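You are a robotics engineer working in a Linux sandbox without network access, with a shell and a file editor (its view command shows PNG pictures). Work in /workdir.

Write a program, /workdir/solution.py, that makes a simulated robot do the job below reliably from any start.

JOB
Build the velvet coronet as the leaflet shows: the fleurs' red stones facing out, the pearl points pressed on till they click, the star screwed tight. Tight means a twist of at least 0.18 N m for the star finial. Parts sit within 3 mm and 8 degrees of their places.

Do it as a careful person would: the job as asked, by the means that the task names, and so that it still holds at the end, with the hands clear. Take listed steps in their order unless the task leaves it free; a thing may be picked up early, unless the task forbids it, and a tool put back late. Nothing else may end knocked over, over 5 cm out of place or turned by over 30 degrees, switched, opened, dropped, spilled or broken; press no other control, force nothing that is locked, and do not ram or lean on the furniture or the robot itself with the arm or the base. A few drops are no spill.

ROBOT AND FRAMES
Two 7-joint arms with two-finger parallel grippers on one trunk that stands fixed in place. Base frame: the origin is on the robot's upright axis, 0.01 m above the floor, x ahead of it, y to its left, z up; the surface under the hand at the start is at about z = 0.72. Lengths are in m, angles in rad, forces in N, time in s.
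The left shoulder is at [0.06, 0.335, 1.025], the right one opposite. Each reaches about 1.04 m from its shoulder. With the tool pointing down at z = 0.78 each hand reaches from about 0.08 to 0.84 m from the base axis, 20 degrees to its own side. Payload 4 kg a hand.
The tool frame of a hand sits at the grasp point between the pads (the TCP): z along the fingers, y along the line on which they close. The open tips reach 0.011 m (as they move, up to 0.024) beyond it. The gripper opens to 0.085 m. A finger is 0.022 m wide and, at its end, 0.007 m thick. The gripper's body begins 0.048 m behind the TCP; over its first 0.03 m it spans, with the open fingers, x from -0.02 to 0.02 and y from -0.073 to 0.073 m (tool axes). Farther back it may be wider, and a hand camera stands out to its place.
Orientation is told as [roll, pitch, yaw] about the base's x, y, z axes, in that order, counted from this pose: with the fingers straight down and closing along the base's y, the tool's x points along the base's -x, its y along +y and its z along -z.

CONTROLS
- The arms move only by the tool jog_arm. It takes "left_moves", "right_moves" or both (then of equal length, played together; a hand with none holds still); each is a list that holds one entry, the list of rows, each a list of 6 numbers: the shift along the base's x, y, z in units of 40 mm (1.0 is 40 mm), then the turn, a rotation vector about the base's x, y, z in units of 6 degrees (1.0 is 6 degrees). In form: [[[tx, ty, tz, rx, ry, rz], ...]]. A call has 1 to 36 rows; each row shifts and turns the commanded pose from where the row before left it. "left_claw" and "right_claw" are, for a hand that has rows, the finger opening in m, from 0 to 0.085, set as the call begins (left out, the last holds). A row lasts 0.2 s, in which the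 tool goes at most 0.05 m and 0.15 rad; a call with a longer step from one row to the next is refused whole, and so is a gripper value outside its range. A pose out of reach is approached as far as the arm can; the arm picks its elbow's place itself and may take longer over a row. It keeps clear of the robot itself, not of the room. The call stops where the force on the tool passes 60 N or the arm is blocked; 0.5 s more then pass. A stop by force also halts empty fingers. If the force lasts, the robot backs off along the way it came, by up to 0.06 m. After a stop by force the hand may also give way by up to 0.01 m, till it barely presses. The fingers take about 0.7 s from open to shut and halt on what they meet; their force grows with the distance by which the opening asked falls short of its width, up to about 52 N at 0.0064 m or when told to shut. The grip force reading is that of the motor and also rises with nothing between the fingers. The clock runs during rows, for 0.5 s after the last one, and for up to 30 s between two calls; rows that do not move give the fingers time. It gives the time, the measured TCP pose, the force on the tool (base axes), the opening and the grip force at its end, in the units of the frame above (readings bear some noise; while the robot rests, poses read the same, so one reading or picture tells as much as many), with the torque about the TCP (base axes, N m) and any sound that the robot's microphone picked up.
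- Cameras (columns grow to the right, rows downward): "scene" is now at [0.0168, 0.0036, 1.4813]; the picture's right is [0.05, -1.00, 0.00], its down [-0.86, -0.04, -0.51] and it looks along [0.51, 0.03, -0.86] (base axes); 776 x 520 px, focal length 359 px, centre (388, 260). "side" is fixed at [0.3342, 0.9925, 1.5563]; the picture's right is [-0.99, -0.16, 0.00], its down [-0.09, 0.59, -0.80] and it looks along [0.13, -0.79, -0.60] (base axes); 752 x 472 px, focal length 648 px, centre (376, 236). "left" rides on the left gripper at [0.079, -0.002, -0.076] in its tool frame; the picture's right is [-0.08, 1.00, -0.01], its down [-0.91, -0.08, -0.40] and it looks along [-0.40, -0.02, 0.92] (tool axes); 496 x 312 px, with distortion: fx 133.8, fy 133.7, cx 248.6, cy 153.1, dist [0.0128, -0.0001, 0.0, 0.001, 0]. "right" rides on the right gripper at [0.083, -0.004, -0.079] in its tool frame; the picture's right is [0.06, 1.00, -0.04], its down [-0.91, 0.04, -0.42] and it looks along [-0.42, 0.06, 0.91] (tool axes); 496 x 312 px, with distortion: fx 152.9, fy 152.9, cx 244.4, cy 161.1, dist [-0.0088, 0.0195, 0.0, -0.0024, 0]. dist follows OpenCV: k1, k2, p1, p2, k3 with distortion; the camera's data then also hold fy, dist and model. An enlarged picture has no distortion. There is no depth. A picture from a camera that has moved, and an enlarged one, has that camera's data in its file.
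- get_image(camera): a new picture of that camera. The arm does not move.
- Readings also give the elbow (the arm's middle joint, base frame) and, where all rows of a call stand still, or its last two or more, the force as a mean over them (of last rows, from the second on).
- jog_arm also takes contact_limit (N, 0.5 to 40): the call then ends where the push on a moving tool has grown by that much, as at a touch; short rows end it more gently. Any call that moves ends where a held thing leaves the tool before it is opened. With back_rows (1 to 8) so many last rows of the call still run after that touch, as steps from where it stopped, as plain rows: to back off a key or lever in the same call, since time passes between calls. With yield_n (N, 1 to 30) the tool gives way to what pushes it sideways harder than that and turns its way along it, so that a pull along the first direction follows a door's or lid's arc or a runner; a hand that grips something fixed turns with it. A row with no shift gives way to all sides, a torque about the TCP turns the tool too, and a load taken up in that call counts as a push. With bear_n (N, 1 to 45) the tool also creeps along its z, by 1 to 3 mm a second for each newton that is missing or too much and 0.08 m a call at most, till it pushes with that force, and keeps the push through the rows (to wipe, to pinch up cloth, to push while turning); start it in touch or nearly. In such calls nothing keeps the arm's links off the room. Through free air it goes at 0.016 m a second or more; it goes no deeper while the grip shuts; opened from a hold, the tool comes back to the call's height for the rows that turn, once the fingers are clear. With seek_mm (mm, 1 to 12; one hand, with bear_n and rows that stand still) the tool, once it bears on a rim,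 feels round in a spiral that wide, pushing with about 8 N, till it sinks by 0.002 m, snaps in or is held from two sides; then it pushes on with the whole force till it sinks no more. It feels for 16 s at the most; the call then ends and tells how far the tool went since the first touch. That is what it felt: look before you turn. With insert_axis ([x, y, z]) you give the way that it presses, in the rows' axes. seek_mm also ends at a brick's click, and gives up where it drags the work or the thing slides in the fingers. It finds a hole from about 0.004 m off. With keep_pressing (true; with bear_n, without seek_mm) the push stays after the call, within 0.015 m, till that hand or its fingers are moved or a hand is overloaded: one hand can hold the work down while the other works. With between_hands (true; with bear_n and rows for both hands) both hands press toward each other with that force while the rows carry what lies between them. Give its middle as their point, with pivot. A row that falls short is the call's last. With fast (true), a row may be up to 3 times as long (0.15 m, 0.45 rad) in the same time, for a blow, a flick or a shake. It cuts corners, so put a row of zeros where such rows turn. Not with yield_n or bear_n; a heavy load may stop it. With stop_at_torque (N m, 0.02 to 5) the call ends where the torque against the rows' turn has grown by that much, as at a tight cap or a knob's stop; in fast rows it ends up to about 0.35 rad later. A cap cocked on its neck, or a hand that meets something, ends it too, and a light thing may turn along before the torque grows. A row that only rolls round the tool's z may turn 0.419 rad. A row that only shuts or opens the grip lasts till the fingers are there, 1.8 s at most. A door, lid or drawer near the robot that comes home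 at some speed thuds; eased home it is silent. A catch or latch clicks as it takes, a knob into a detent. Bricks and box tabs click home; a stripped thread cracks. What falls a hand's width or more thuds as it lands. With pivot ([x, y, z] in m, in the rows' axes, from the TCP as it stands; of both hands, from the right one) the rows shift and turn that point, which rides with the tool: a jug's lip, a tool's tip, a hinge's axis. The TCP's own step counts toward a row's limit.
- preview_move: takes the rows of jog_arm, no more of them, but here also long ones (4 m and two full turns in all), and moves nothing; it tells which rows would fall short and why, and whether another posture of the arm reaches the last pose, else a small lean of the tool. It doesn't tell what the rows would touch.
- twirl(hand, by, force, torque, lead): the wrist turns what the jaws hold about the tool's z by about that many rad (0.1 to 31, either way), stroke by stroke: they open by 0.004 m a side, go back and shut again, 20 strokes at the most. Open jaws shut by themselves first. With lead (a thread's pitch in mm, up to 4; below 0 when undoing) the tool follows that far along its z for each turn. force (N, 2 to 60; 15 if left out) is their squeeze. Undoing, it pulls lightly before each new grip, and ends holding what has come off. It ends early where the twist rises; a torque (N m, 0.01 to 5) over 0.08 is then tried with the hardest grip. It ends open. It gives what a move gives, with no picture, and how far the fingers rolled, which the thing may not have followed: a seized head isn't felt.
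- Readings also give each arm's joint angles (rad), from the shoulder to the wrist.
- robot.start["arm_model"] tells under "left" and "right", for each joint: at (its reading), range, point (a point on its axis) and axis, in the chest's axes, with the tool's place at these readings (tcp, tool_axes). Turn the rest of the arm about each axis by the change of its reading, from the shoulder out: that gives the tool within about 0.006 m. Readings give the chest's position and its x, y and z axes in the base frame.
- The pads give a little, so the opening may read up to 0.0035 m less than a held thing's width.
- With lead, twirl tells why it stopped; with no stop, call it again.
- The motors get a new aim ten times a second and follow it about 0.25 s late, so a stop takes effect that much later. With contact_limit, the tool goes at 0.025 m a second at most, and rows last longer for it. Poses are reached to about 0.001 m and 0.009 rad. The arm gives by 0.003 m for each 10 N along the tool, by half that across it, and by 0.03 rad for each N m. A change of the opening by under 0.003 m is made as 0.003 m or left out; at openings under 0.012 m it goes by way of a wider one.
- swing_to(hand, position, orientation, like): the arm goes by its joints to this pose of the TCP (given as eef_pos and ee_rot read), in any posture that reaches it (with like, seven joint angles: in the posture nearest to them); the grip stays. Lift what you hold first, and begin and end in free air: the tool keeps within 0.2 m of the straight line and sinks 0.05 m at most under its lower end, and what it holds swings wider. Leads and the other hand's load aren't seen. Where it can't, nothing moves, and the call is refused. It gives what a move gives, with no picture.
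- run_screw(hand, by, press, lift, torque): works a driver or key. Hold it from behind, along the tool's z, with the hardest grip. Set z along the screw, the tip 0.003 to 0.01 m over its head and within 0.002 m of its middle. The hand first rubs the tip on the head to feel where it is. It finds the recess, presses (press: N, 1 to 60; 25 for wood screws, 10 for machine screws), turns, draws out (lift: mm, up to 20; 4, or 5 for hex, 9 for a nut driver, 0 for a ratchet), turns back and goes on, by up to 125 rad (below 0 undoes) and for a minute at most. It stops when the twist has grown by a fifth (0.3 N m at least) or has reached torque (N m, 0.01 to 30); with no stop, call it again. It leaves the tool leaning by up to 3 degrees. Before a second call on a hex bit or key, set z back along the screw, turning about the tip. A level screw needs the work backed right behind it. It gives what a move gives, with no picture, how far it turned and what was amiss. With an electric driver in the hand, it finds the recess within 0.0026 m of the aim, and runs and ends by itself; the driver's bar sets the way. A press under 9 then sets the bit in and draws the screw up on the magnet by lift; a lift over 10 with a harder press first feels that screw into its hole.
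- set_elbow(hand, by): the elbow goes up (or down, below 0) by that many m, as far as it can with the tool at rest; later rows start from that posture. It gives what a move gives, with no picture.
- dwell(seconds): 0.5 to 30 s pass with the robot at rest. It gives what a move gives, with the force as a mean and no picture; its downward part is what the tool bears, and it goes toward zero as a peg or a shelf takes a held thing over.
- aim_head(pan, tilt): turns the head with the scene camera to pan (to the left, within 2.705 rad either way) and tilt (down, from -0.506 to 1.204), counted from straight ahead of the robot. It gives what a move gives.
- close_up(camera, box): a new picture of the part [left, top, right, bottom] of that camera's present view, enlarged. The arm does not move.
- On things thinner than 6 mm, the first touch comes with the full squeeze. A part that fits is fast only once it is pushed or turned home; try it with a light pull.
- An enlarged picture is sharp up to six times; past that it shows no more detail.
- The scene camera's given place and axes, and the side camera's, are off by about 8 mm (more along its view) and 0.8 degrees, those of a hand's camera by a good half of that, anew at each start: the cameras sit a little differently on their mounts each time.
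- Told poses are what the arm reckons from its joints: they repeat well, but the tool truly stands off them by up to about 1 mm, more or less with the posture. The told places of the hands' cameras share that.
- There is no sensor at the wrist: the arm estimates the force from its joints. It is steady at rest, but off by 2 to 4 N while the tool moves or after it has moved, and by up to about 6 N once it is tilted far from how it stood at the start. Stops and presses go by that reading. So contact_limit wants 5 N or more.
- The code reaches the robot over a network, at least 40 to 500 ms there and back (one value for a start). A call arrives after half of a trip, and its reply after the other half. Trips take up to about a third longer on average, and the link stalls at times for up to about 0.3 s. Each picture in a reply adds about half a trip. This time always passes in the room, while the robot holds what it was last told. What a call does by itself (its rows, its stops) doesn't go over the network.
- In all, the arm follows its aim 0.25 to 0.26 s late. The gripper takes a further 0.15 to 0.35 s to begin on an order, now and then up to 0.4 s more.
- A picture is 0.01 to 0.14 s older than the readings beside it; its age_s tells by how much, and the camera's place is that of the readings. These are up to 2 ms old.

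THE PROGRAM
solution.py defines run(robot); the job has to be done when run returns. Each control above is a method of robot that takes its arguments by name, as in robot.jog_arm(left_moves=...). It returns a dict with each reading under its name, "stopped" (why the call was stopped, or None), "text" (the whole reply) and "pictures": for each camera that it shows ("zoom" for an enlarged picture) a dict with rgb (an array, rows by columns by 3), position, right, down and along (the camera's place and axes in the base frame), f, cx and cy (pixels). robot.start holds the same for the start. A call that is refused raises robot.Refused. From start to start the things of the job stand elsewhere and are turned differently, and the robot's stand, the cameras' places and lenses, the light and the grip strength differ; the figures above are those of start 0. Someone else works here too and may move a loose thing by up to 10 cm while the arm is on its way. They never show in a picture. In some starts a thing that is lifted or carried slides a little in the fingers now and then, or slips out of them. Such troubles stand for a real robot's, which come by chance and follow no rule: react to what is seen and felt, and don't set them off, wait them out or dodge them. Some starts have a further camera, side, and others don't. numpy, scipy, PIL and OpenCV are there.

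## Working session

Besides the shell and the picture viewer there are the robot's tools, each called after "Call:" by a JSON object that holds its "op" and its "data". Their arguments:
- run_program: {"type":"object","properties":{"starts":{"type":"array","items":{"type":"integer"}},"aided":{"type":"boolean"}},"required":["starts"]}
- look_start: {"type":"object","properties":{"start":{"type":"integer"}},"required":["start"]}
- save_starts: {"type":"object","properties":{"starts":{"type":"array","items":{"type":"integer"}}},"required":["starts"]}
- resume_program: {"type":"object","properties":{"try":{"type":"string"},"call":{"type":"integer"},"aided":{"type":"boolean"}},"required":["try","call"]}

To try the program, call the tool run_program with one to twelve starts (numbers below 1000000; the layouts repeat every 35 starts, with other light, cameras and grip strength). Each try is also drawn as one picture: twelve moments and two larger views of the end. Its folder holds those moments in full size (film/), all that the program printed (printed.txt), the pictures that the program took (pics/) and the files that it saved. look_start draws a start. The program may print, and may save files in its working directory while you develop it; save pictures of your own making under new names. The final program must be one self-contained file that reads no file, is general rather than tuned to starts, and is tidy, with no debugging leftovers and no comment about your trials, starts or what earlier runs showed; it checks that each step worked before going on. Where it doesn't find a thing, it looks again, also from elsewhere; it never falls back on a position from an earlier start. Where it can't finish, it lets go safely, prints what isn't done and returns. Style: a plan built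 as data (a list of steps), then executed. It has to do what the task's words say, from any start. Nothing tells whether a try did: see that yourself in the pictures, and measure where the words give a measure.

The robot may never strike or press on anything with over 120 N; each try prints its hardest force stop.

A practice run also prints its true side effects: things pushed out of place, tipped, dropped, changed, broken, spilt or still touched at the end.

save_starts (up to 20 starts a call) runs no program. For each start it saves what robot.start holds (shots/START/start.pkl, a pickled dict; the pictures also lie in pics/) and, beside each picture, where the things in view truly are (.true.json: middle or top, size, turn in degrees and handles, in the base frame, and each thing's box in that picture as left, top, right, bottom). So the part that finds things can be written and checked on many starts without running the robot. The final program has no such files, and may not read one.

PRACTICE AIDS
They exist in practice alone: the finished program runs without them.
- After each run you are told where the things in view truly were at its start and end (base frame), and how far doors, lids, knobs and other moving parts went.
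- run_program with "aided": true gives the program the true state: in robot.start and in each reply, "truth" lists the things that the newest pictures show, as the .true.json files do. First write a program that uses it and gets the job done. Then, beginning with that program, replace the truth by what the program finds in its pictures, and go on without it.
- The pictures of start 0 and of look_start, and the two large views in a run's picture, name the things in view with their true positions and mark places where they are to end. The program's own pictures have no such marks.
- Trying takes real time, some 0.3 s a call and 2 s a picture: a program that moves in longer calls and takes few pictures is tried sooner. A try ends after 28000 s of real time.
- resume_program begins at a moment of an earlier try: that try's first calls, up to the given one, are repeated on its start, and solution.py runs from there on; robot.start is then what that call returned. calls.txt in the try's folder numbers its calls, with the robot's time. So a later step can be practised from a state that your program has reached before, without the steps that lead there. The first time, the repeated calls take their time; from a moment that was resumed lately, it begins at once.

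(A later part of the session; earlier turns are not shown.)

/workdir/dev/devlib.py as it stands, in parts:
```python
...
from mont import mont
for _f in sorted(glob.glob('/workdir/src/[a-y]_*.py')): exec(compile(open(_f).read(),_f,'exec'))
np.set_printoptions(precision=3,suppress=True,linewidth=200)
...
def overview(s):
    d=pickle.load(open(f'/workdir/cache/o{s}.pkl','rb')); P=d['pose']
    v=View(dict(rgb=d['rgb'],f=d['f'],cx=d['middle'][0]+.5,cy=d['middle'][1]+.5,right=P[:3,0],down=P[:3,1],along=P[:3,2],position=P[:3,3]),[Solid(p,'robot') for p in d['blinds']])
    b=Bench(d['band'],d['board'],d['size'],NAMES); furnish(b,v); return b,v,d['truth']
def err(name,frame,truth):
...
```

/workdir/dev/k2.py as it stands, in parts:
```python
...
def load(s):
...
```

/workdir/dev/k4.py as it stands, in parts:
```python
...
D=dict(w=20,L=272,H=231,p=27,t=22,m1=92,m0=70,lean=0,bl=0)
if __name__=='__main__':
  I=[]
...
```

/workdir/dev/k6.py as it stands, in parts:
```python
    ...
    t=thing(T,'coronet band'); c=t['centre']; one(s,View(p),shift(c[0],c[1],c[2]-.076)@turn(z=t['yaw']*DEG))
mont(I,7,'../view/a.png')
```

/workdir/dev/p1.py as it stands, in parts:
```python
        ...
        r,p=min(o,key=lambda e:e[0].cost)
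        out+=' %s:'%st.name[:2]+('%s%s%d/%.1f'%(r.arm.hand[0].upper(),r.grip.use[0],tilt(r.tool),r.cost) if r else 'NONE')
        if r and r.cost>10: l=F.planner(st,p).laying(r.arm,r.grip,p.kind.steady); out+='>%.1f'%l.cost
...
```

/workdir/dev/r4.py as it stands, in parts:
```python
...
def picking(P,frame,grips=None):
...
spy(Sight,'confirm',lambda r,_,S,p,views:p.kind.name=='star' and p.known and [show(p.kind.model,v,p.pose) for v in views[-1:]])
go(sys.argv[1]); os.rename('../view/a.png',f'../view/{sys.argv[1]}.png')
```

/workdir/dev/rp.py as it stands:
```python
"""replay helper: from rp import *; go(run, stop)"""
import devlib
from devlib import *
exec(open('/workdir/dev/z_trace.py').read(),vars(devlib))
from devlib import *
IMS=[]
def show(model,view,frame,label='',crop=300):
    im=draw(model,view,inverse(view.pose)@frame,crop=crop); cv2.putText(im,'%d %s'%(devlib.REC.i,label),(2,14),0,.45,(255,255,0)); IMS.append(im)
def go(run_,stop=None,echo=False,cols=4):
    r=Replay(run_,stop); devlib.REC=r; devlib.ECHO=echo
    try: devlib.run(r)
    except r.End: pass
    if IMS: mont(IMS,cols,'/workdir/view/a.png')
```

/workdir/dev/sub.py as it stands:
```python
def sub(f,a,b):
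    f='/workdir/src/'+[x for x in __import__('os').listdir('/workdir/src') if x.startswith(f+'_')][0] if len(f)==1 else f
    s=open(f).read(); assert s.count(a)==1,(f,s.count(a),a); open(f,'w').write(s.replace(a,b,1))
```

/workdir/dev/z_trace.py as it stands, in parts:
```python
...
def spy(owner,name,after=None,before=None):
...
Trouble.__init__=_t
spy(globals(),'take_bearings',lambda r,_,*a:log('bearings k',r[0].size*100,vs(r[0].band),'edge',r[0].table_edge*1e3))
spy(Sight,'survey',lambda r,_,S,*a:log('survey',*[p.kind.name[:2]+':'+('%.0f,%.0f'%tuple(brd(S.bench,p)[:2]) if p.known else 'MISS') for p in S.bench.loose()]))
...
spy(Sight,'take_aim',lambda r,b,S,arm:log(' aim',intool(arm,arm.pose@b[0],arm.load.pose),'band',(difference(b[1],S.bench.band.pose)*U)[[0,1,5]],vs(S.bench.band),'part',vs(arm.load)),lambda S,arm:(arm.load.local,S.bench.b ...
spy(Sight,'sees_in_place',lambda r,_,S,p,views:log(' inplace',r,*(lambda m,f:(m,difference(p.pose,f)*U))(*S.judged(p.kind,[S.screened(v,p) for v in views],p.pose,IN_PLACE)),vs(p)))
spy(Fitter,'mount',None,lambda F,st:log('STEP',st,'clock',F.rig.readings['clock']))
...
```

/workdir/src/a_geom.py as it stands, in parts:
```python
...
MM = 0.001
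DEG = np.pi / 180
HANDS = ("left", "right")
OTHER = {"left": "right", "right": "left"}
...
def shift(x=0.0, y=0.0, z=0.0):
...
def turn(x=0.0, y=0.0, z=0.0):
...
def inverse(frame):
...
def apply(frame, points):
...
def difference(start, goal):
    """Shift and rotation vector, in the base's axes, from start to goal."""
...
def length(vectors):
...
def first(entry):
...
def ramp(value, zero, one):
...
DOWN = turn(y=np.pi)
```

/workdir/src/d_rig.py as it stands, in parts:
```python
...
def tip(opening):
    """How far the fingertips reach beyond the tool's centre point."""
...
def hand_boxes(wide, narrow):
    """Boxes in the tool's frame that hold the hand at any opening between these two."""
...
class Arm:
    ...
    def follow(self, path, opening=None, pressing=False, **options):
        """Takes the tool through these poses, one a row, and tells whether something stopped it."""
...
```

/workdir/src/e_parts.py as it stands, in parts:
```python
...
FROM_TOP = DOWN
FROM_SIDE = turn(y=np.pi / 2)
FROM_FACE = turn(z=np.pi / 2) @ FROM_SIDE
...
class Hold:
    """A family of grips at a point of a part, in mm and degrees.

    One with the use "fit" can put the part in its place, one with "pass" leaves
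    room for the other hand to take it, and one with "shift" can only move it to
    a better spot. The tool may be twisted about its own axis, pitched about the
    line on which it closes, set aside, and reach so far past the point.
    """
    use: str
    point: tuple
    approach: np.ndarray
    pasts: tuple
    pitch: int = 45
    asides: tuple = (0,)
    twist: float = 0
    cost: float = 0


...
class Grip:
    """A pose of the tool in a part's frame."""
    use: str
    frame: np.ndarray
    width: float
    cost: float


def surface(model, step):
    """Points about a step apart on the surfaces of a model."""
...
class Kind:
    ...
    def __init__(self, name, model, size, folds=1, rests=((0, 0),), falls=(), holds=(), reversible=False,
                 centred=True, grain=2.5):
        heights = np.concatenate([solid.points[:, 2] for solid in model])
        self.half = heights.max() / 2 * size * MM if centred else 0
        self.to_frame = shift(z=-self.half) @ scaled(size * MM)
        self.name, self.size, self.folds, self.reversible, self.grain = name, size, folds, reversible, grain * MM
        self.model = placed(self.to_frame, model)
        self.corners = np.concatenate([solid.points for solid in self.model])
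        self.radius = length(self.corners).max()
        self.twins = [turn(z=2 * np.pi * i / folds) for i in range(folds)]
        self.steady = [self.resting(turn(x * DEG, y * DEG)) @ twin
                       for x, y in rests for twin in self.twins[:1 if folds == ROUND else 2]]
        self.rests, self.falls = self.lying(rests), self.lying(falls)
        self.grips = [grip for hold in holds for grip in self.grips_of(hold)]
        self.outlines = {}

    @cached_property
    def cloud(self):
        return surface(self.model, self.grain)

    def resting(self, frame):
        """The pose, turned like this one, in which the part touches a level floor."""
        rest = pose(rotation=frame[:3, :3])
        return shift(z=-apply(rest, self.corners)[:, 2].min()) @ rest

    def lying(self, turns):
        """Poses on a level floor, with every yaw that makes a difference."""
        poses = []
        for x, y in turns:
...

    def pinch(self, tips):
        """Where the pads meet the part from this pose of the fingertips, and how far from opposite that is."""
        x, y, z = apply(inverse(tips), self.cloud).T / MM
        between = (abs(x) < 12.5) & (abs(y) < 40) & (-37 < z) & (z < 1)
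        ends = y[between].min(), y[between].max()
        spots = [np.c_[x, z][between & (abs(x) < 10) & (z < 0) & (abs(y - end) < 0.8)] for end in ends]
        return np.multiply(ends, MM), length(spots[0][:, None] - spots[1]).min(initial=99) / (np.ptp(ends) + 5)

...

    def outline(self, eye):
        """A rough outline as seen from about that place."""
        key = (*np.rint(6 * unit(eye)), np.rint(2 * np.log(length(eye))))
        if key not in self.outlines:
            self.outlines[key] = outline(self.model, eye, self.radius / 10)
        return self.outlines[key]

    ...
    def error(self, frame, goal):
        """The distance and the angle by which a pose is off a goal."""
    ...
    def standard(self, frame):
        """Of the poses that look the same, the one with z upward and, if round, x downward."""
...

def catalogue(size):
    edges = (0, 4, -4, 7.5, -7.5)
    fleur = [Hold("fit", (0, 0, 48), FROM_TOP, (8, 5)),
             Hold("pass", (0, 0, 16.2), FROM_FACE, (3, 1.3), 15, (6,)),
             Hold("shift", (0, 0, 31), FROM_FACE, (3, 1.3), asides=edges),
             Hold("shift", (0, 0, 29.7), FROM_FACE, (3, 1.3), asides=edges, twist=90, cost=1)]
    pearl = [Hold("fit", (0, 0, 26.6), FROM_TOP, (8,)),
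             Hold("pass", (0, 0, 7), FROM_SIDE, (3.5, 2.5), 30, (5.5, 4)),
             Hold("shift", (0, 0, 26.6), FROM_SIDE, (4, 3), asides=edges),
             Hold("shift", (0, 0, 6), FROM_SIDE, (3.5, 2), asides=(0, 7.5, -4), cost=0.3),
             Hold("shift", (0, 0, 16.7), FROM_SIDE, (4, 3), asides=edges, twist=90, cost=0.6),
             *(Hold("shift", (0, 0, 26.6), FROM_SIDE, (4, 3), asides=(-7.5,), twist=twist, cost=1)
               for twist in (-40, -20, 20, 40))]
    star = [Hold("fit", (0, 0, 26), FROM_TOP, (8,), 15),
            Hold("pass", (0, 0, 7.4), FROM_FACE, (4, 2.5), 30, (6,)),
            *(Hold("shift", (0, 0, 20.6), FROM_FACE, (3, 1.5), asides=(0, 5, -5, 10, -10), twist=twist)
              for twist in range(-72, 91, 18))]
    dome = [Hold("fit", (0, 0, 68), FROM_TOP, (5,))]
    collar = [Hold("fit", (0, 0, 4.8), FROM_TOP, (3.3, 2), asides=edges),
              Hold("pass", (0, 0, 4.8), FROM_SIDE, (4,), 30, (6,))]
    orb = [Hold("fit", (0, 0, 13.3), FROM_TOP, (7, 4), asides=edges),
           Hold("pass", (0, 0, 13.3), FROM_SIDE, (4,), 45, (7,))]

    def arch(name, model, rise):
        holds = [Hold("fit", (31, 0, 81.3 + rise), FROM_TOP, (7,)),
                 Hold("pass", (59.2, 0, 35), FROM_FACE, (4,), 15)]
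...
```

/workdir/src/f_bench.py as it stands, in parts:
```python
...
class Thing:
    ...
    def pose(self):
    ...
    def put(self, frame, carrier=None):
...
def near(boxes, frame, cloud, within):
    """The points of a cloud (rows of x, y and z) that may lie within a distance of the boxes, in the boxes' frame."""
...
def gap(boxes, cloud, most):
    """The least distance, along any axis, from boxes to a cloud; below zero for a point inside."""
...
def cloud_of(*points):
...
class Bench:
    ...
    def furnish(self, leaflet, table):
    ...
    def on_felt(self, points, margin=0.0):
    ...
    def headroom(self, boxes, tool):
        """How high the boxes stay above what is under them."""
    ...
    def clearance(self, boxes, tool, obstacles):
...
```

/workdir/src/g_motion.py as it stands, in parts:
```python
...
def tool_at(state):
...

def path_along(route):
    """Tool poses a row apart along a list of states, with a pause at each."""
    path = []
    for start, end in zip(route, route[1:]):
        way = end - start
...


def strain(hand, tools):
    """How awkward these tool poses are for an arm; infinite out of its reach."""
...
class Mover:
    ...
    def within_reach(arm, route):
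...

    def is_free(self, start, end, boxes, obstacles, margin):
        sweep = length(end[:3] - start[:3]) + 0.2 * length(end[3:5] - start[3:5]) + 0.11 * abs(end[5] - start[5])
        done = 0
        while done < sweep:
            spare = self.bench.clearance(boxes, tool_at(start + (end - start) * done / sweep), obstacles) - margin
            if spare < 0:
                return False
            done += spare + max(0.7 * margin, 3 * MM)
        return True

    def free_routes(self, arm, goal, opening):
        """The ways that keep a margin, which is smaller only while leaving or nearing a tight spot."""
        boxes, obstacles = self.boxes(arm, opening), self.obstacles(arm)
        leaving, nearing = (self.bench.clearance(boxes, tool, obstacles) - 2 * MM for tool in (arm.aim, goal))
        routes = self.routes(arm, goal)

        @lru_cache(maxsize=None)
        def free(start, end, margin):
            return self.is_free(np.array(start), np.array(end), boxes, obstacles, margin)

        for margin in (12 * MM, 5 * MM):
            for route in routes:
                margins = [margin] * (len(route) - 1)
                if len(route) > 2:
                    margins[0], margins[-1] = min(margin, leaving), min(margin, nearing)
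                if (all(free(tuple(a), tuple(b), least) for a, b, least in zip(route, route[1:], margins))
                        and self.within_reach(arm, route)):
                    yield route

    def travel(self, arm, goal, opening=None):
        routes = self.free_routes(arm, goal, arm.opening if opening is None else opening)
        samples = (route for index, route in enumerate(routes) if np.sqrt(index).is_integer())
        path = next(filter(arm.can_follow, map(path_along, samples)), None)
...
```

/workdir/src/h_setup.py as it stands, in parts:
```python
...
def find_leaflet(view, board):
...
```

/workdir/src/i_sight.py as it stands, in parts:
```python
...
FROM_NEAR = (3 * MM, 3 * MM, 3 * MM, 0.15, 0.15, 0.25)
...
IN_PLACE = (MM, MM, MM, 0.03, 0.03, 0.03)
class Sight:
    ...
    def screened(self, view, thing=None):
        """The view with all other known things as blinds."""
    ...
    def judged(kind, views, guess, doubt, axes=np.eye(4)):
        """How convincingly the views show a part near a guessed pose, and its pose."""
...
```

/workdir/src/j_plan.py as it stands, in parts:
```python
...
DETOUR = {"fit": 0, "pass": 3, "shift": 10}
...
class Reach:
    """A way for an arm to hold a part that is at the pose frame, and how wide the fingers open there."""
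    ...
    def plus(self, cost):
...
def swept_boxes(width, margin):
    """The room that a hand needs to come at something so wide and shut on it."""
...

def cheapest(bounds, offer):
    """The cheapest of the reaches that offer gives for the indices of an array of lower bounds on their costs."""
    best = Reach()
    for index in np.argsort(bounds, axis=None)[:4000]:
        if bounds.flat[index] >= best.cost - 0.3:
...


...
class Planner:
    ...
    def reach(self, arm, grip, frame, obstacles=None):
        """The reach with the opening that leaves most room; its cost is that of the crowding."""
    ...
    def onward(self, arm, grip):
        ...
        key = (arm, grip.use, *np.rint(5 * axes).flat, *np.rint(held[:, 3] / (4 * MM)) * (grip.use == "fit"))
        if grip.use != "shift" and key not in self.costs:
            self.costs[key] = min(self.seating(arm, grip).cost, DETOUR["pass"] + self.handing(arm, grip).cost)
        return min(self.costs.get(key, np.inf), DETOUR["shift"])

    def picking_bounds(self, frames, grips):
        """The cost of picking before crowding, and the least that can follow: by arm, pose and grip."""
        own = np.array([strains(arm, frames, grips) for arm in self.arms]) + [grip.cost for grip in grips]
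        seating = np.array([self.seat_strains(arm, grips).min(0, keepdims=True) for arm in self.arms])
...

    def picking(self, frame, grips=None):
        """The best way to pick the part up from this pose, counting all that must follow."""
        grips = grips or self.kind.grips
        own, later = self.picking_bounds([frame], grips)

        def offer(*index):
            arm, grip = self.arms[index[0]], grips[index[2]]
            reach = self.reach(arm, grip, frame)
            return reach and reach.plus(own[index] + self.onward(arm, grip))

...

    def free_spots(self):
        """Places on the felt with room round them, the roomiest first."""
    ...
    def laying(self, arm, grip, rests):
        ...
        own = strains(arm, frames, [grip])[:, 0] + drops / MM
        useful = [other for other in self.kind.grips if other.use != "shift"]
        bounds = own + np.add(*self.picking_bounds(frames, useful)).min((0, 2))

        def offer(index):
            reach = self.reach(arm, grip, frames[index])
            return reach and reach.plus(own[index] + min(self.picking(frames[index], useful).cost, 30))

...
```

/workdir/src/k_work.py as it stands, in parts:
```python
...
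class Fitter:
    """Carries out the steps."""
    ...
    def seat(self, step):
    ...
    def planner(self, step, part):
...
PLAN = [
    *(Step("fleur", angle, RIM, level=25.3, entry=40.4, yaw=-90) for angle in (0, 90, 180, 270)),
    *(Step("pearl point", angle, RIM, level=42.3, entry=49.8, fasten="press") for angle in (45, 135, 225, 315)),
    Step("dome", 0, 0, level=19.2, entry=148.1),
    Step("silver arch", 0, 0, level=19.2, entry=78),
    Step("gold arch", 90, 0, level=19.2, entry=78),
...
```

```bash
cd /workdir/dev && python3 - <<'E'
from sub import sub
sub('e','Hold("fit", (0, 0, 26), FROM_TOP, (8,), 15)','Hold("fit", (0, 0, 26), FROM_TOP, (8, 6.5), 15)')
sub('e','FROM_FACE, (3, 1.3), 15, (6,))','FROM_FACE, (3, 1.3), 15, (7,))')
sub('e','(-40, -20, 20, 40)','(-30, -15, 15, 30)')
sub('/workdir/dev/devlib.py',"furnish(b,v); return","t={0:(399,109,-2.3),3:(388,124,-.4),12:(381,120,.4),1:(393,120,0),2:(385,117,0),5:(375,120,2.9)}.get(s,(375,117,0)); b.furnish(find_leaflet(v,b.board.pose),b.board.pose@shift(t[0]*MM,t[1]*MM,-8.5*MM)@turn(z=t[2]*DEG)); return")
sub('/workdir/dev/z_trace.py',"'edge',r[0].table_edge*1e3","'table',(difference(np.eye(4),inverse(r[0].board.pose)@r[0].table)*U)[[0,1,5]]")
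sub('g','''    def is_free(self, start, end, boxes, obstacles, margin):
        sweep = length(end[:3] - start[:3]) + 0.2 * length(end[3:5] - start[3:5]) + 0.11 * abs(end[5] - start[5])
        done = 0
        while done < sweep:
            spare = self.bench.clearance(boxes, tool_at(start + (end - start) * done / sweep), obstacles) - margin
            if spare < 0:
                return False
            done += spare + max(0.7 * margin, 3 * MM)
        return True

    def free_routes(self, arm, goal, opening):
        """The ways that keep a margin, which is smaller only while leaving or nearing a tight spot."""
        boxes, obstacles = self.boxes(arm, opening), self.obstacles(arm)
        leaving, nearing = (self.bench.clearance(boxes, tool, obstacles) - 2 * MM for tool in (arm.aim, goal))
        routes = self.routes(arm, goal)

        @lru_cache(maxsize=None)
        def free(start, end, margin):
            return self.is_free(np.array(start), np.array(end), boxes, obstacles, margin)

        for margin in (12 * MM, 5 * MM):
            for route in routes:
                margins = [margin] * (len(route) - 1)
                if len(route) > 2:
                    margins[0], margins[-1] = min(margin, leaving), min(margin, nearing)
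                if (all(free(tuple(a), tuple(b), least) for a, b, least in zip(route, route[1:], margins))
                        and self.within_reach(arm, route)):
                    yield route
''','''    def free_routes(self, arm, goal, opening):
        """The ways that keep a margin, which is smaller only over a tight spot at either end. Roomy ones come first."""
        boxes, obstacles, routes = self.boxes(arm, opening), self.obstacles(arm), self.routes(arm, goal)
        ends = [(state, self.bench.clearance(boxes, tool_at(state), obstacles) - 3 * MM)
                for state in (routes[0][0], routes[0][-1])]

        @lru_cache(maxsize=None)
        def is_free(start, end, margin, slope):
            way, done = np.subtract(end, start), 0
            while done < sweep(way):
                state = start + way * done / sweep(way)
                least = min(margin, *(room + slope * sweep((state - spot) * (1, 1, 0, 1, 1, 1)) for spot, room in ends))
                spare = self.bench.clearance(boxes, tool_at(state), obstacles) - least
                if spare < 0:
                    return False
                done += spare + max(0.7 * least, 3 * MM)
            return True

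        for terms, route in itertools.product(((12 * MM, 1), (5 * MM, 0.1)), routes):
            if all(is_free(tuple(a), tuple(b), *terms) for a, b in zip(route, route[1:])) and self.within_reach(arm, route):
                yield route
''')
sub('g','''def path_along(route):''','''def sweep(way):
    """How far any point of the hand goes, at most, in this change of state."""
    return length(way[:3]) + 0.2 * length(way[3:5]) + 0.11 * abs(way[5])


def path_along(route):''')
E
cat > p2.py <<'E'
from devlib import *
class FA:
    def __init__(s,h,rig): s.hand=h; s.rig=rig
    other=property(lambda s:s.rig.arms[OTHER[s.hand]])
class FR: pass
rig=FR(); rig.arms={h:FA(h,rig) for h in HANDS}
def tilt(T): return int(round(np.degrees(np.arccos(np.clip(-T[2,2],-1,1)))))
rs=lambda r:'%s%s%d/%.1f'%(r.arm.hand[0].upper(),r.grip.use[0],tilt(r.tool),r.cost) if r else 'NONE'
if __name__=='__main__':
  name=sys.argv[1]
  for s in map(int,sys.argv[2:]):
    b,v,T=overview(s); F=Fitter(rig,b); i=[st.name for st in PLAN].index(name)
    for p,st in zip(b.parts[:i],PLAN): p.put(F.seat(st),b.band)
    p=b.parts[i]; P=F.planner(PLAN[i],p)
    for f in sorted(glob.glob(f'../cache/s020_start{s}_*')) if name=='star' else []: print(f[-16:],rs(P.picking(pickle.load(open(f,'rb'))['parts'][-1][0])))
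    R=np.random.default_rng(s); n=0; t=time.time(); e=(inverse(b.board.pose)@b.table)[0,3]
    while n<24:
        x,y,a=R.uniform(.3,e-.008),R.uniform(.04,.17),R.uniform(0,360)
        f=b.board.pose@shift(x,y,-8.5*b.mm)@turn(z=a*DEG)@p.kind.steady[-1]
        if b.on_felt(apply(f,p.kind.cloud)).any(): continue
        n+=1; r=P.picking(p.kind.standard(f)); print(rs(r) if r.cost<16 else '[%.0f %.0f %.0f %s]'%(x*1e3,y*1e3,a,rs(r)),end=' ',flush=True)
    print('\n',s,time.time()-t)
E
export OMP_NUM_THREADS=1; (timeout 560 python3 p2.py 'pearl point' 4 6 12 > /tmp/a3.txt 2>&1 &) ; timeout 560 python3 p2.py star 4 6 12; cat /tmp/a3.txt
```

```text
0_start4_466.pkl Rs21/12.9
Rs37/13.1 Rp25/11.2 Rs23/13.5 Rs25/12.6 [363 127 48 Rs23/21.6] Rp5/9.4 Rp25/10.2 Rs20/11.7 Rs25/12.6 Rs10/11.9 Rs36/12.7 Rs28/13.8 Rp10/4.7 Rs37/13.4 Rs37/13.1 Rp10/4.4 Rp5/5.7 Rs37/13.7 Rp25/12.1 Rp20/12.4 Rs31/13.9 Rs20/11.7 Rs46/14.3 [353 166 237 Rs46/23.4] 
 4 1.5936858654022217
0_start6_587.pkl Rs38/12.0
0_start6_595.pkl NONE
Rs46/15.9 Rs37/14.9 Rs37/13.5 Rs9/11.7 Rs31/15.7 Rs31/13.9 Rs21/12.7 Rp20/13.0 Rp25/11.4 Rs9/11.7 Rs22/12.8 Rs39/13.7 [342 125 213 NONE] [361 140 192 NONE] Rs36/14.7 [367 149 21 NONE] Rp40/12.8 Rs37/13.1 Rs10/12.5 Rs25/12.8 Rs23/13.1 Rs53/14.0 Rs9/11.7 Rs37/13.6 
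 6 0.9802975654602051
Rp5/6.4 Rp10/4.8 Rp10/6.0 Rp10/5.6 Rs38/13.3 Rs9/11.9 Rp5/5.1 Rp25/11.3 Rp10/4.9 Rp5/6.0 Rp25/11.3 Rp25/11.3 Rp40/11.9 Rs23/13.2 Rs20/12.9 Rs20/12.0 Rp10/4.8 Rs35/12.4 Rs28/13.6 Rs10/11.1 Rs10/12.2 Lp20/12.9 Rp5/5.1 Lp25/8.7 
 12 2.717731237411499
Rs20/13.5 Rp28/7.9 Rp16/13.1 Rp10/10.6 Rs32/12.8 Rs15/12.8 Rp28/10.2 [303 159 193 Rs10/17.1] Rs15/12.6 Rs10/14.4 Rs30/13.6 Rp2/5.2 Rs37/14.2 Rp13/5.5 Rs2/11.5 Rs2/11.4 Rs15/12.6 Rs15/13.3 Rs45/14.1 Rs47/13.1 Rs15/12.8 Rp28/7.2 Rp16/7.5 Rp13/5.5 
 4 6.413197040557861
Rs43/13.5 Rp13/9.6 
```

```bash
cd /workdir/dev && cat /tmp/a3.txt | tail -4; cat > p3.py <<'E'
from p2 import *
import collections
b,v,T=overview(6); F=Fitter(rig,b)
for p,st in zip(b.parts[:13],PLAN): p.put(F.seat(st),b.band)
p=b.parts[13]; P=F.planner(PLAN[13],p)
fs=[pickle.load(open('../cache/s020_start6_595.pkl','rb'))['parts'][-1][0]]+[b.board.pose@shift(x*MM,y*MM,-8.5*b.mm)@turn(z=a*DEG)@p.kind.steady[-1] for x,y,a in ((342,125,213),(361,140,192),(367,149,21))]
for f in fs:
    out=[]
    for g in p.kind.grips:
        tool=f@g.frame; s=strain('right',tool)
        if s==np.inf or b.headroom(hand_boxes(g.width,g.width),tool)<-.3*MM: continue
        bx=swept_boxes(g.width,2*MM); G=[[gap(x[None],pts,.007) for x in bx] for pts in (near(bx,tool,cloud_of(c),.007) for c in (b.furniture,apply(b.board.pose,b.board_cloud)))]
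        L=inverse(b.board.pose)@tool
        out.append((np.min(G)*1e3,'rack %.1f@%d board %.1f@%d %s w%.0f tilt %d closing %d'%(min(G[0])*1e3,np.argmin(G[0]),min(G[1])*1e3,np.argmin(G[1]),g.use,g.width*1e3,tilt(tool),np.degrees(np.arctan2(L[1,1],L[0,1]))%180)))
    print(len(out),*[o[1] for o in sorted(out,reverse=True)[:5]],sep='\n  ')
E
OMP_NUM_THREADS=1 python3 p3.py
```

```text
 4 6.413197040557861
Rs43/13.5 Rp13/9.6 Rs30/14.8 Rs17/12.1 Rp28/11.4 Rs32/12.5 Rp10/7.1 Rp16/9.2 Rs43/12.6 Rp10/8.0 Rp10/8.9 Rs37/15.9 Rs43/13.4 [361 140 192 NONE] Rs30/15.2 [367 149 21 NONE] Rs45/13.8 Rs30/13.2 Rs30/15.2 Rp16/10.5 Rp10/7.6 Rs30/13.4 Rs28/15.6 [358 155 282 NONE] 
 6 5.040465593338013
Rp2/5.8 Rp2/5.7 Rp2/5.4 Rs17/11.6 [369 160 317 Rs37/24.7] Rp2/4.8 Rp2/6.7 Rs30/13.2 Rs2/10.5 Rs10/12.6 Rs13/12.0 Rp2/6.3 Ls28/12.4 4
  rack -4.6@12 board 7.0@0 shift w39 tilt 23 closing 140
  rack -14.7@18 board 7.0@0 shift w39 tilt 23 closing 140
  rack -22.0@15 board 0.2@1 shift w32 tilt 33 closing 15
  rack -22.0@15 board 0.2@0 shift w32 tilt 33 closing 15
2
  rack -19.6@14 board 1.3@3 pass w20 tilt 20 closing 32
  rack -19.6@14 board 1.3@2 pass w20 tilt 20 closing 33
20
  rack -14.4@9 board 0.8@2 shift w31 tilt 36 closing 174
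  rack -15.6@11 board 1.1@2 shift w26 tilt 36 closing 174
  rack -15.9@11 board 4.3@2 shift w32 tilt 23 closing 156
  rack -15.9@10 board 4.3@3 shift w32 tilt 23 closing 156
  rack -16.0@10 board 7.0@0 pass w20 tilt 20 closing 12
46
  rack -3.2@0 board 7.0@0 shift w38 tilt 31 closing 111
  rack -4.2@18 board 7.0@0 shift w38 tilt 46 closing 111
  rack -10.6@7 board 7.0@0 shift w32 tilt 53 closing 165
  rack -12.9@8 board 7.0@0 shift w36 tilt 37 closing 147
  rack -14.3@8 board 7.0@0 shift w32 tilt 37 closing 147
```

```bash
cd /workdir/dev && python3 - <<'E'
from sub import sub
s=open('../src/e_parts.py').read()
a=s.index('    def pinch'); b=s.index('    def outline(self, eye)')
s=s[:a]+'''    def grip(self, use, tips, cost):
        """The grip that the fingers get from this pose of their tips, if the pads meet the part about squarely."""
        x, y, z = apply(inverse(tips), self.skin).T / MM
        inset = np.minimum(11 - abs(x), -z)
        between = (inset > -1.5) & (abs(y) < 45) & (z > -37)
        low, high = y[between].min(initial=45), y[between].max(initial=-45)
        contacts = [between & (inset > 1) & (abs(y - side) < 0.5) for side in (low, high)]
        if not all(contact.any() for contact in contacts) or high - low > 66:
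            return None
        one, other = (np.c_[x[contact], z[contact]] for contact in contacts)
        skew = length(one[:, None] - other).min() / (high - low + 5)
        cost += 3 * ramp(skew, 0.1, 0.35) + 2 * ramp(min(inset[contact].max() for contact in contacts), 3, 1)
        width = round(high - low, 1) * MM
        return Grip(use, tips @ shift(y=(low + high) / 2 * MM, z=-tip(width)), width, cost) if skew < 0.35 else None

    def grips_of(self, hold):
        if hold.approach is FROM_SIDE:
            spins = [(turn(z=spin * DEG), abs(spin) / 30) for spin in (-20, -10, 0, 10, 20)]
        else:
            spins = [(twin, 0) for twin in (self.twins if self.folds > 1 else [np.eye(4), turn(z=np.pi)])]
        flips = (0,) if hold.approach is FROM_TOP and not any(hold.point[:2]) else (0, np.pi)
        for (spin, cost), pitch, past, aside, flip in itertools.product(
                spins, range(-hold.pitch, hold.pitch + 1, 15), hold.pasts, hold.asides, flips):
            tips = (spin @ pose(apply(self.to_frame, hold.point)) @ hold.approach @ turn(y=pitch * DEG)
                    @ shift(x=aside * MM, z=past * MM) @ turn(z=flip))
            yield self.grip(hold.use, tips, cost + 0.4 * hold.pasts.index(past) + 0.08 * abs(aside - hold.asides[0]))

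'''+s[b:]
a=s.index('def catalogue'); b=s.index('    dome = [')
s=s[:a]+'''def catalogue(size):
    edges = (0, 4, -4, 7.5, -7.5)
    fleur = [Hold("fit", (0, 0, 48), FROM_TOP, (8, 5)), Hold("pass", (0, 0, 16.2), FROM_FACE, (3, 1.3), 15, (7,))]
    pearl = [Hold("fit", (0, 0, 26.6), FROM_TOP, (8,)), Hold("pass", (0, 0, 7), FROM_SIDE, (3.5, 2.5), 30, (5.5, 4))]
    star = [Hold("fit", (0, 0, 26), FROM_TOP, (8, 6.5), 15), Hold("pass", (0, 0, 7.4), FROM_FACE, (4, 2.5), 30, (6,))]
'''+s[b:]
open('../src/e_parts.py','w').write(s)
sub('e','''    One with the use "fit" can put the part in its place, one with "pass" leaves
    room for the other hand to take it, and one with "shift" can only move it to
    a better spot. The tool may be twisted about its own axis, pitched about the
    line on which it closes, set aside, and reach so far past the point.''','''    One with the use "fit" can put the part in its place, and one with "pass"
    leaves room for the other hand to take it. The tool may reach so far past the
    point, be pitched about the line on which it closes, and be set aside.''')
sub('e','''    asides: tuple = (0,)
    twist: float = 0
    cost: float = 0
''','''    asides: tuple = (0,)
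''')
sub('e','''    """A pose of the tool in a part's frame."""''','''    """A pose of the tool in a part's frame. One with the use "shift" can only move the part to a better spot."""''')
sub('e','for grip in self.grips_of(hold)]','for grip in self.grips_of(hold) if grip]')
sub('e','''    def resting(self''','''    @cached_property
    def skin(self):
        return surface(self.model, self.grain / 2)

    def resting(self''')
sub('j','''    def picking(self, frame, grips=None):
        """The best way to pick the part up from this pose, counting all that must follow."""
        grips = grips or self.kind.grips
        own, later = self.picking_bounds([frame], grips)

        def offer(*index):
            arm, grip = self.arms[index[0]], grips[index[2]]
''','''    def picking(self, frame):
        """The best way to pick the part up from this pose by one of its holds, counting all that must follow."""
        own, later = self.picking_bounds([frame])

        def offer(*index):
            arm, grip = self.arms[index[0]], self.kind.grips[index[2]]
''')
sub('j','''    def picking_bounds(self, frames, grips):
        """The cost of picking before crowding, and the least that can follow: by arm, pose and grip."""
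''','''    def picking_bounds(self, frames):
        """The cost of picking before crowding, and the least that can follow: by arm, pose and grip."""
        grips = self.kind.grips
''')
sub('j','''    def free_spots(self):''','''    def fetching(self, frame):
        """The best way to pick the part up, if need be with a grip that only gets it out of a tight spot."""
        best = self.picking(frame)
        if best.cost < DETOUR["shift"] + 1 or self.kind.radius > 0.04:
            return best
        foot = shift(*frame[:2, 3], apply(frame, self.kind.corners)[:, 2].min())
        leans = [shift(aside * MM, 0, height * MM) @ DOWN @ turn(x=roll * DEG) @ turn(y=pitch * DEG)
                 @ shift(x=11 * MM * np.sign(pitch))
                 for aside, height, roll, pitch in itertools.product(
                     range(-15, 16, 3), (1, 3, 7), (0, -12, 12), range(-50, 51, 10))]
        tips = np.concatenate([foot @ turn(z=yaw * DEG) @ leans for yaw in range(0, 360, 10)])
        bounds = DETOUR["shift"] + np.array([strain(arm.hand, tips @ shift(z=-tip(0.02))) for arm in self.arms])

        def offer(arm, index):
            grip = self.kind.grip("shift", inverse(frame) @ tips[index], 0)
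            return self.reach(self.arms[arm], grip, frame).plus(bounds[arm, index] + grip.cost) if grip else Reach()

        return cheapest(bounds + 1, offer, best)

    def free_spots(self):''')
sub('j','''def cheapest(bounds, offer):''','''def cheapest(bounds, offer, best=Reach()):''')
sub('j','''    best = Reach()
    for index in np.argsort(bounds, axis=None)[:4000]:''','''    for index in np.argsort(bounds, axis=None):''')
sub('j','''        useful = [other for other in self.kind.grips if other.use != "shift"]
        bounds = own + np.add(*self.picking_bounds(frames, useful)).min((0, 2))''','''        bounds = own + np.add(*self.picking_bounds(frames)).min((0, 2))''')
sub('j','self.picking(frames[index], useful)','self.picking(frames[index])')
sub('j','''        if grip.use != "shift" and key not in self.costs:''','''        if key not in self.costs:''')
sub('j','''self.costs.get(key, np.inf)''','''self.costs[key]''')
E
sed -i 's/P.picking/P.fetching/g' p2.py; export OMP_NUM_THREADS=1; (timeout 560 python3 p2.py 'pearl point' 4 6 > /tmp/a3.txt 2>&1 &) ; timeout 560 python3 p2.py star 4 6; sleep 20; cat /tmp/a3.txt
```

```text
0_start4_466.pkl Rs20/11.9
Rs30/11.6 Rp25/11.2 Rs20/11.3 Rs20/11.5 Rs30/11.8 Rp5/9.4 Rp25/10.2 Rs10/10.9 Rs20/11.6 Rs10/11.0 Rs20/12.3 Rs20/11.7 Rp10/4.7 Rs20/11.7 Rs10/11.4 Rp10/4.4 Rp5/5.7 Rs40/12.2 Rs20/11.9 Rs30/11.3 Rs20/11.8 Rs20/11.4 Rs30/11.6 Rs40/12.3 
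 4 10.017311096191406
0_start6_587.pkl Rs32/11.9
0_start6_595.pkl Rs50/13.3
Rs40/12.0 Rs16/12.0 Rs30/12.0 Rs12/11.8 Rs30/11.6 Rs50/12.6 Rs20/11.3 Rs30/11.6 Rp25/11.4 Rs12/11.9 Rs30/11.6 Rs50/12.6 [342 125 213 Rs40/19.6] Rs40/13.5 Rs30/12.3 Rs41/14.6 Rs40/12.8 Rs20/12.1 Rs12/11.5 Rs30/11.7 Rs30/12.0 Rs40/12.3 Rs20/11.9 Rs20/12.0 
 6 7.004530668258667
Rs30/12.2 Rp28/7.9 Rs41/12.8 Rp10/10.6 Rs30/11.6 Rs10/11.0 Rp28/10.3 Rs20/11.6 Rs10/11.2 Rs20/11.3 Rs20/11.4 Rp2/5.2 Rs20/12.0 Rp13/5.5 Rs0/10.9 Rs0/11.2 Rs0/11.1 Rs10/11.3 Rs20/11.3 Rs23/12.1 Rs20/11.3 Rp28/7.2 Rp16/7.5 Rp13/5.5 
 4 8.303212881088257
Rs32/12.6 Rp13/9.6 Rs32/12.5 Rs10/12.0 Rp28/11.4 Rs23/12.2 Rp10/7.1 Rp16/9.2 Rs20/11.3 Rp10/8.0 Rp10/8.9 Rs32/12.7 Rs32/12.4 Rs40/11.8 Rs30/12.3 Rs32/13.7 Rs40/12.5 Rs30/12.0 Rs30/12.5 Rp16/10.5 Rp10/7.6 Rs30/11.8 Rs30/12.3 Rs50/13.9 
 6 5.291856050491333
```

```bash
cd /workdir && python3 - <<'E'
import glob,re,collections
D=collections.defaultdict(list)
for f in sorted(glob.glob('runs/020_*/trace.txt')):
    for l in open(f):
        if 'STEP' in l: k=' '.join(l.split()[3:5])[:7]
        if 'inplace' in l: w=l.split(); D[k].append((float(w[3]),w[2][0]+f[14:-10]))
for k,v in D.items(): print(k,' '.join('%.2f%s'%x for x in sorted(v)[:8]))
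E
cat > dev/r5.py <<'E'
from rp import *
def before(F,st,re):
    S=F.sight; p=re.arm.load; keep=p.local,p.carrier; p.put(re.frame)
    V=[S.screened(v,p) for v in LOOKS[-2:]]
    print(st.name[:3],'abs %.2f %.2f'%(S.judged(p.kind,V,p.pose,IN_PLACE)[0],S.judged(p.kind,V,p.pose,FROM_NEAR)[0]),end=' '); p.local,p.carrier=keep
def after(r,_,S,p,views):
    V=[S.screened(v,p) for v in views]; m,f=S.judged(p.kind,V,p.pose,FROM_NEAR); e=p.kind.error(f,p.pose)
    print('pre %.2f %.2f (%.1f %.1f)'%(S.judged(p.kind,V,p.pose,IN_PLACE)[0],m,e[0]*1e3,e[1]/DEG),flush=True)
    if m<.3: [show(p.kind.model,v,f,crop=240) for v in V]
LOOKS=[]
def lk(r,*a): LOOKS.append(r); del LOOKS[:-2]
spy(Camera,'look',lk); spy(Fitter,'insert',None,before); spy(Sight,'sees_in_place',after)
go(sys.argv[1],cols=6); os.path.exists('../view/a.png') and os.rename('../view/a.png',f'../view/{sys.argv[1]}.png')
E
sed -i "s#glob.glob('/workdir/src/#glob.glob(os.environ.get('SRC','/workdir/src')+'/#" dev/devlib.py; cd dev; export OMP_NUM_THREADS=1 SRC=/workdir/bak/src020; timeout 560 python3 r5.py 020_start2 > /tmp/a3.txt 2>&1 & timeout 560 python3 r5.py 020_start7 > /tmp/a4.txt 2>&1; wait; paste /tmp/a3.txt /tmp/a4.txt
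```

```text
fleur a 0.27T17 0.28T17 0.28T9 0.30T8 0.31T7 0.32T17 0.32T4 0.32T7
pearl p 0.44T9 0.53T17 0.55T4 0.55T4 0.56T9 0.57T2 0.57T7 0.59T17
dome cl 0.34T7 0.44T8 0.49T17 0.49T4 0.50T9 0.52T2 0.54T6
silver  0.36T7 0.38T2 0.41T17 0.44T6 0.45T8 0.45T9 0.49T4
gold ar 0.47T7 0.47T8 0.48T4 0.51T17 0.51T6 0.52T2 0.52T9
collar  0.39T6 0.39T7 0.39T8 0.40T4 0.42T2 0.45T17 0.54T9
orb clo 0.39T9 0.40T2 0.41T4 0.41T6 0.41T7 0.42T8 0.45T17
star cl 0.35T2 0.53T17 0.55T7 0.55T9
Traceback (most recent call last):	Traceback (most recent call last):
  File "/workdir/dev/r5.py", line 13, in <module>	  File "/workdir/dev/r5.py", line 13, in <module>
    go(sys.argv[1],cols=6); os.path.exists('../view/a.png') and os.rename('../view/a.png',f'../view/{sys.argv[1]}.png')	    go(sys.argv[1],cols=6); os.path.exists('../view/a.png') and os.rename('../view/a.png',f'../view/{sys.argv[1]}.png')
  File "/workdir/dev/rp.py", line 11, in go	  File "/workdir/dev/rp.py", line 11, in go
    try: devlib.run(r)	    try: devlib.run(r)
  File "/workdir/bak/src020/k_work.py", line 317, in run	  File "/workdir/bak/src020/k_work.py", line 317, in run
    bench, overview = persist(lambda: take_bearings(rig, [step.name for step in PLAN]), 4)	    bench, overview = persist(lambda: take_bearings(rig, [step.name for step in PLAN]), 4)
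  File "/workdir/bak/src020/k_work.py", line 309, in persist	  File "/workdir/bak/src020/k_work.py", line 309, in persist
    return action()	    return action()
  File "/workdir/bak/src020/k_work.py", line 317, in <lambda>	  File "/workdir/bak/src020/k_work.py", line 317, in <lambda>
    bench, overview = persist(lambda: take_bearings(rig, [step.name for step in PLAN]), 4)	    bench, overview = persist(lambda: take_bearings(rig, [step.name for step in PLAN]), 4)
  File "<string>", line 13, in g	  File "<string>", line 13, in g
  File "<string>", line 36, in <lambda>	  File "<string>", line 36, in <lambda>
AttributeError: 'Bench' object has no attribute 'table'	AttributeError: 'Bench' object has no attribute 'table'
```

```bash
cd /workdir; mv bak/z_trace020.py bak/src020/z_trace.py; sed -i "s#open('/workdir/dev/z_trace.py')#open(os.environ.get('SRC','/workdir/dev')+'/z_trace.py')#" dev/rp.py; printf '#!/bin/bash\ncd /workdir; rm -rf bak/src$1; cp -r src bak/src$1; cp dev/z_trace.py bak/src$1/\n' > snap.sh; chmod +x snap.sh; cd dev; export OMP_NUM_THREADS=1 SRC=/workdir/bak/src020; timeout 560 python3 r5.py 020_start2 > /tmp/a3.txt 2>&1 & timeout 560 python3 r5.py 020_start7 > /tmp/a4.txt 2>&1; wait; paste /tmp/a3.txt /tmp/a4.txt | cut -c1-130 | tail -15
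```

```text
fle abs 0.09 0.10 pre 0.33 0.32 (2.0 1.5)	fle abs 0.07 0.06 pre 0.33 0.33 (1.1 0.7)
fle abs 0.06 0.10 pre 0.36 0.36 (0.8 0.4)	fle abs 0.10 0.10 pre 0.32 0.32 (0.8 0.6)
fle abs 0.04 0.05 pre 0.35 0.36 (1.5 0.8)	fle abs 0.07 0.08 pre 0.31 0.31 (1.1 0.9)
fle abs 0.08 0.11 pre 0.36 0.35 (1.7 1.0)	fle abs 0.12 0.11 pre 0.38 0.39 (1.6 1.0)
pea abs 0.04 0.04 pre 0.57 0.57 (0.5 2.4)	pea abs 0.02 0.03 pre 0.69 0.68 (0.7 0.2)
pea abs 0.02 0.01 pre 0.68 0.70 (0.3 0.3)	pea abs 0.02 0.02 pre 0.70 0.70 (1.4 0.2)
pea abs 0.01 0.01 pre 0.61 0.61 (0.6 0.1)	pea abs 0.02 0.03 pre 0.57 0.57 (0.3 0.5)
pea abs 0.04 0.04 pre 0.62 0.63 (0.3 0.2)	pea abs 0.04 0.02 pre 0.70 0.69 (0.8 0.2)
dom abs 0.01 0.01 pre 0.52 0.52 (1.1 0.4)	dom abs 0.01 0.01 pre 0.34 0.34 (0.6 0.1)
sil abs 0.04 0.04 pre 0.38 0.38 (1.0 0.4)	sil abs 0.02 0.02 pre 0.36 0.36 (1.3 0.2)
gol abs 0.05 0.05 pre 0.52 0.51 (0.9 0.4)	gol abs 0.02 0.03 pre 0.47 0.47 (1.1 0.3)
col abs 0.10 0.14 pre 0.42 0.42 (0.2 0.8)	col abs 0.11 0.17 pre 0.39 0.37 (0.4 6.2)
orb abs 0.00 0.00 pre 0.40 0.40 (1.1 3.0)	orb abs 0.00 0.00 pre 0.41 0.42 (1.1 0.2)
sta abs 0.04 0.05 pre 0.35 0.50 (4.1 2.0)	sta abs 0.02 0.03 pre 0.55 0.55 (0.7 1.4)
```

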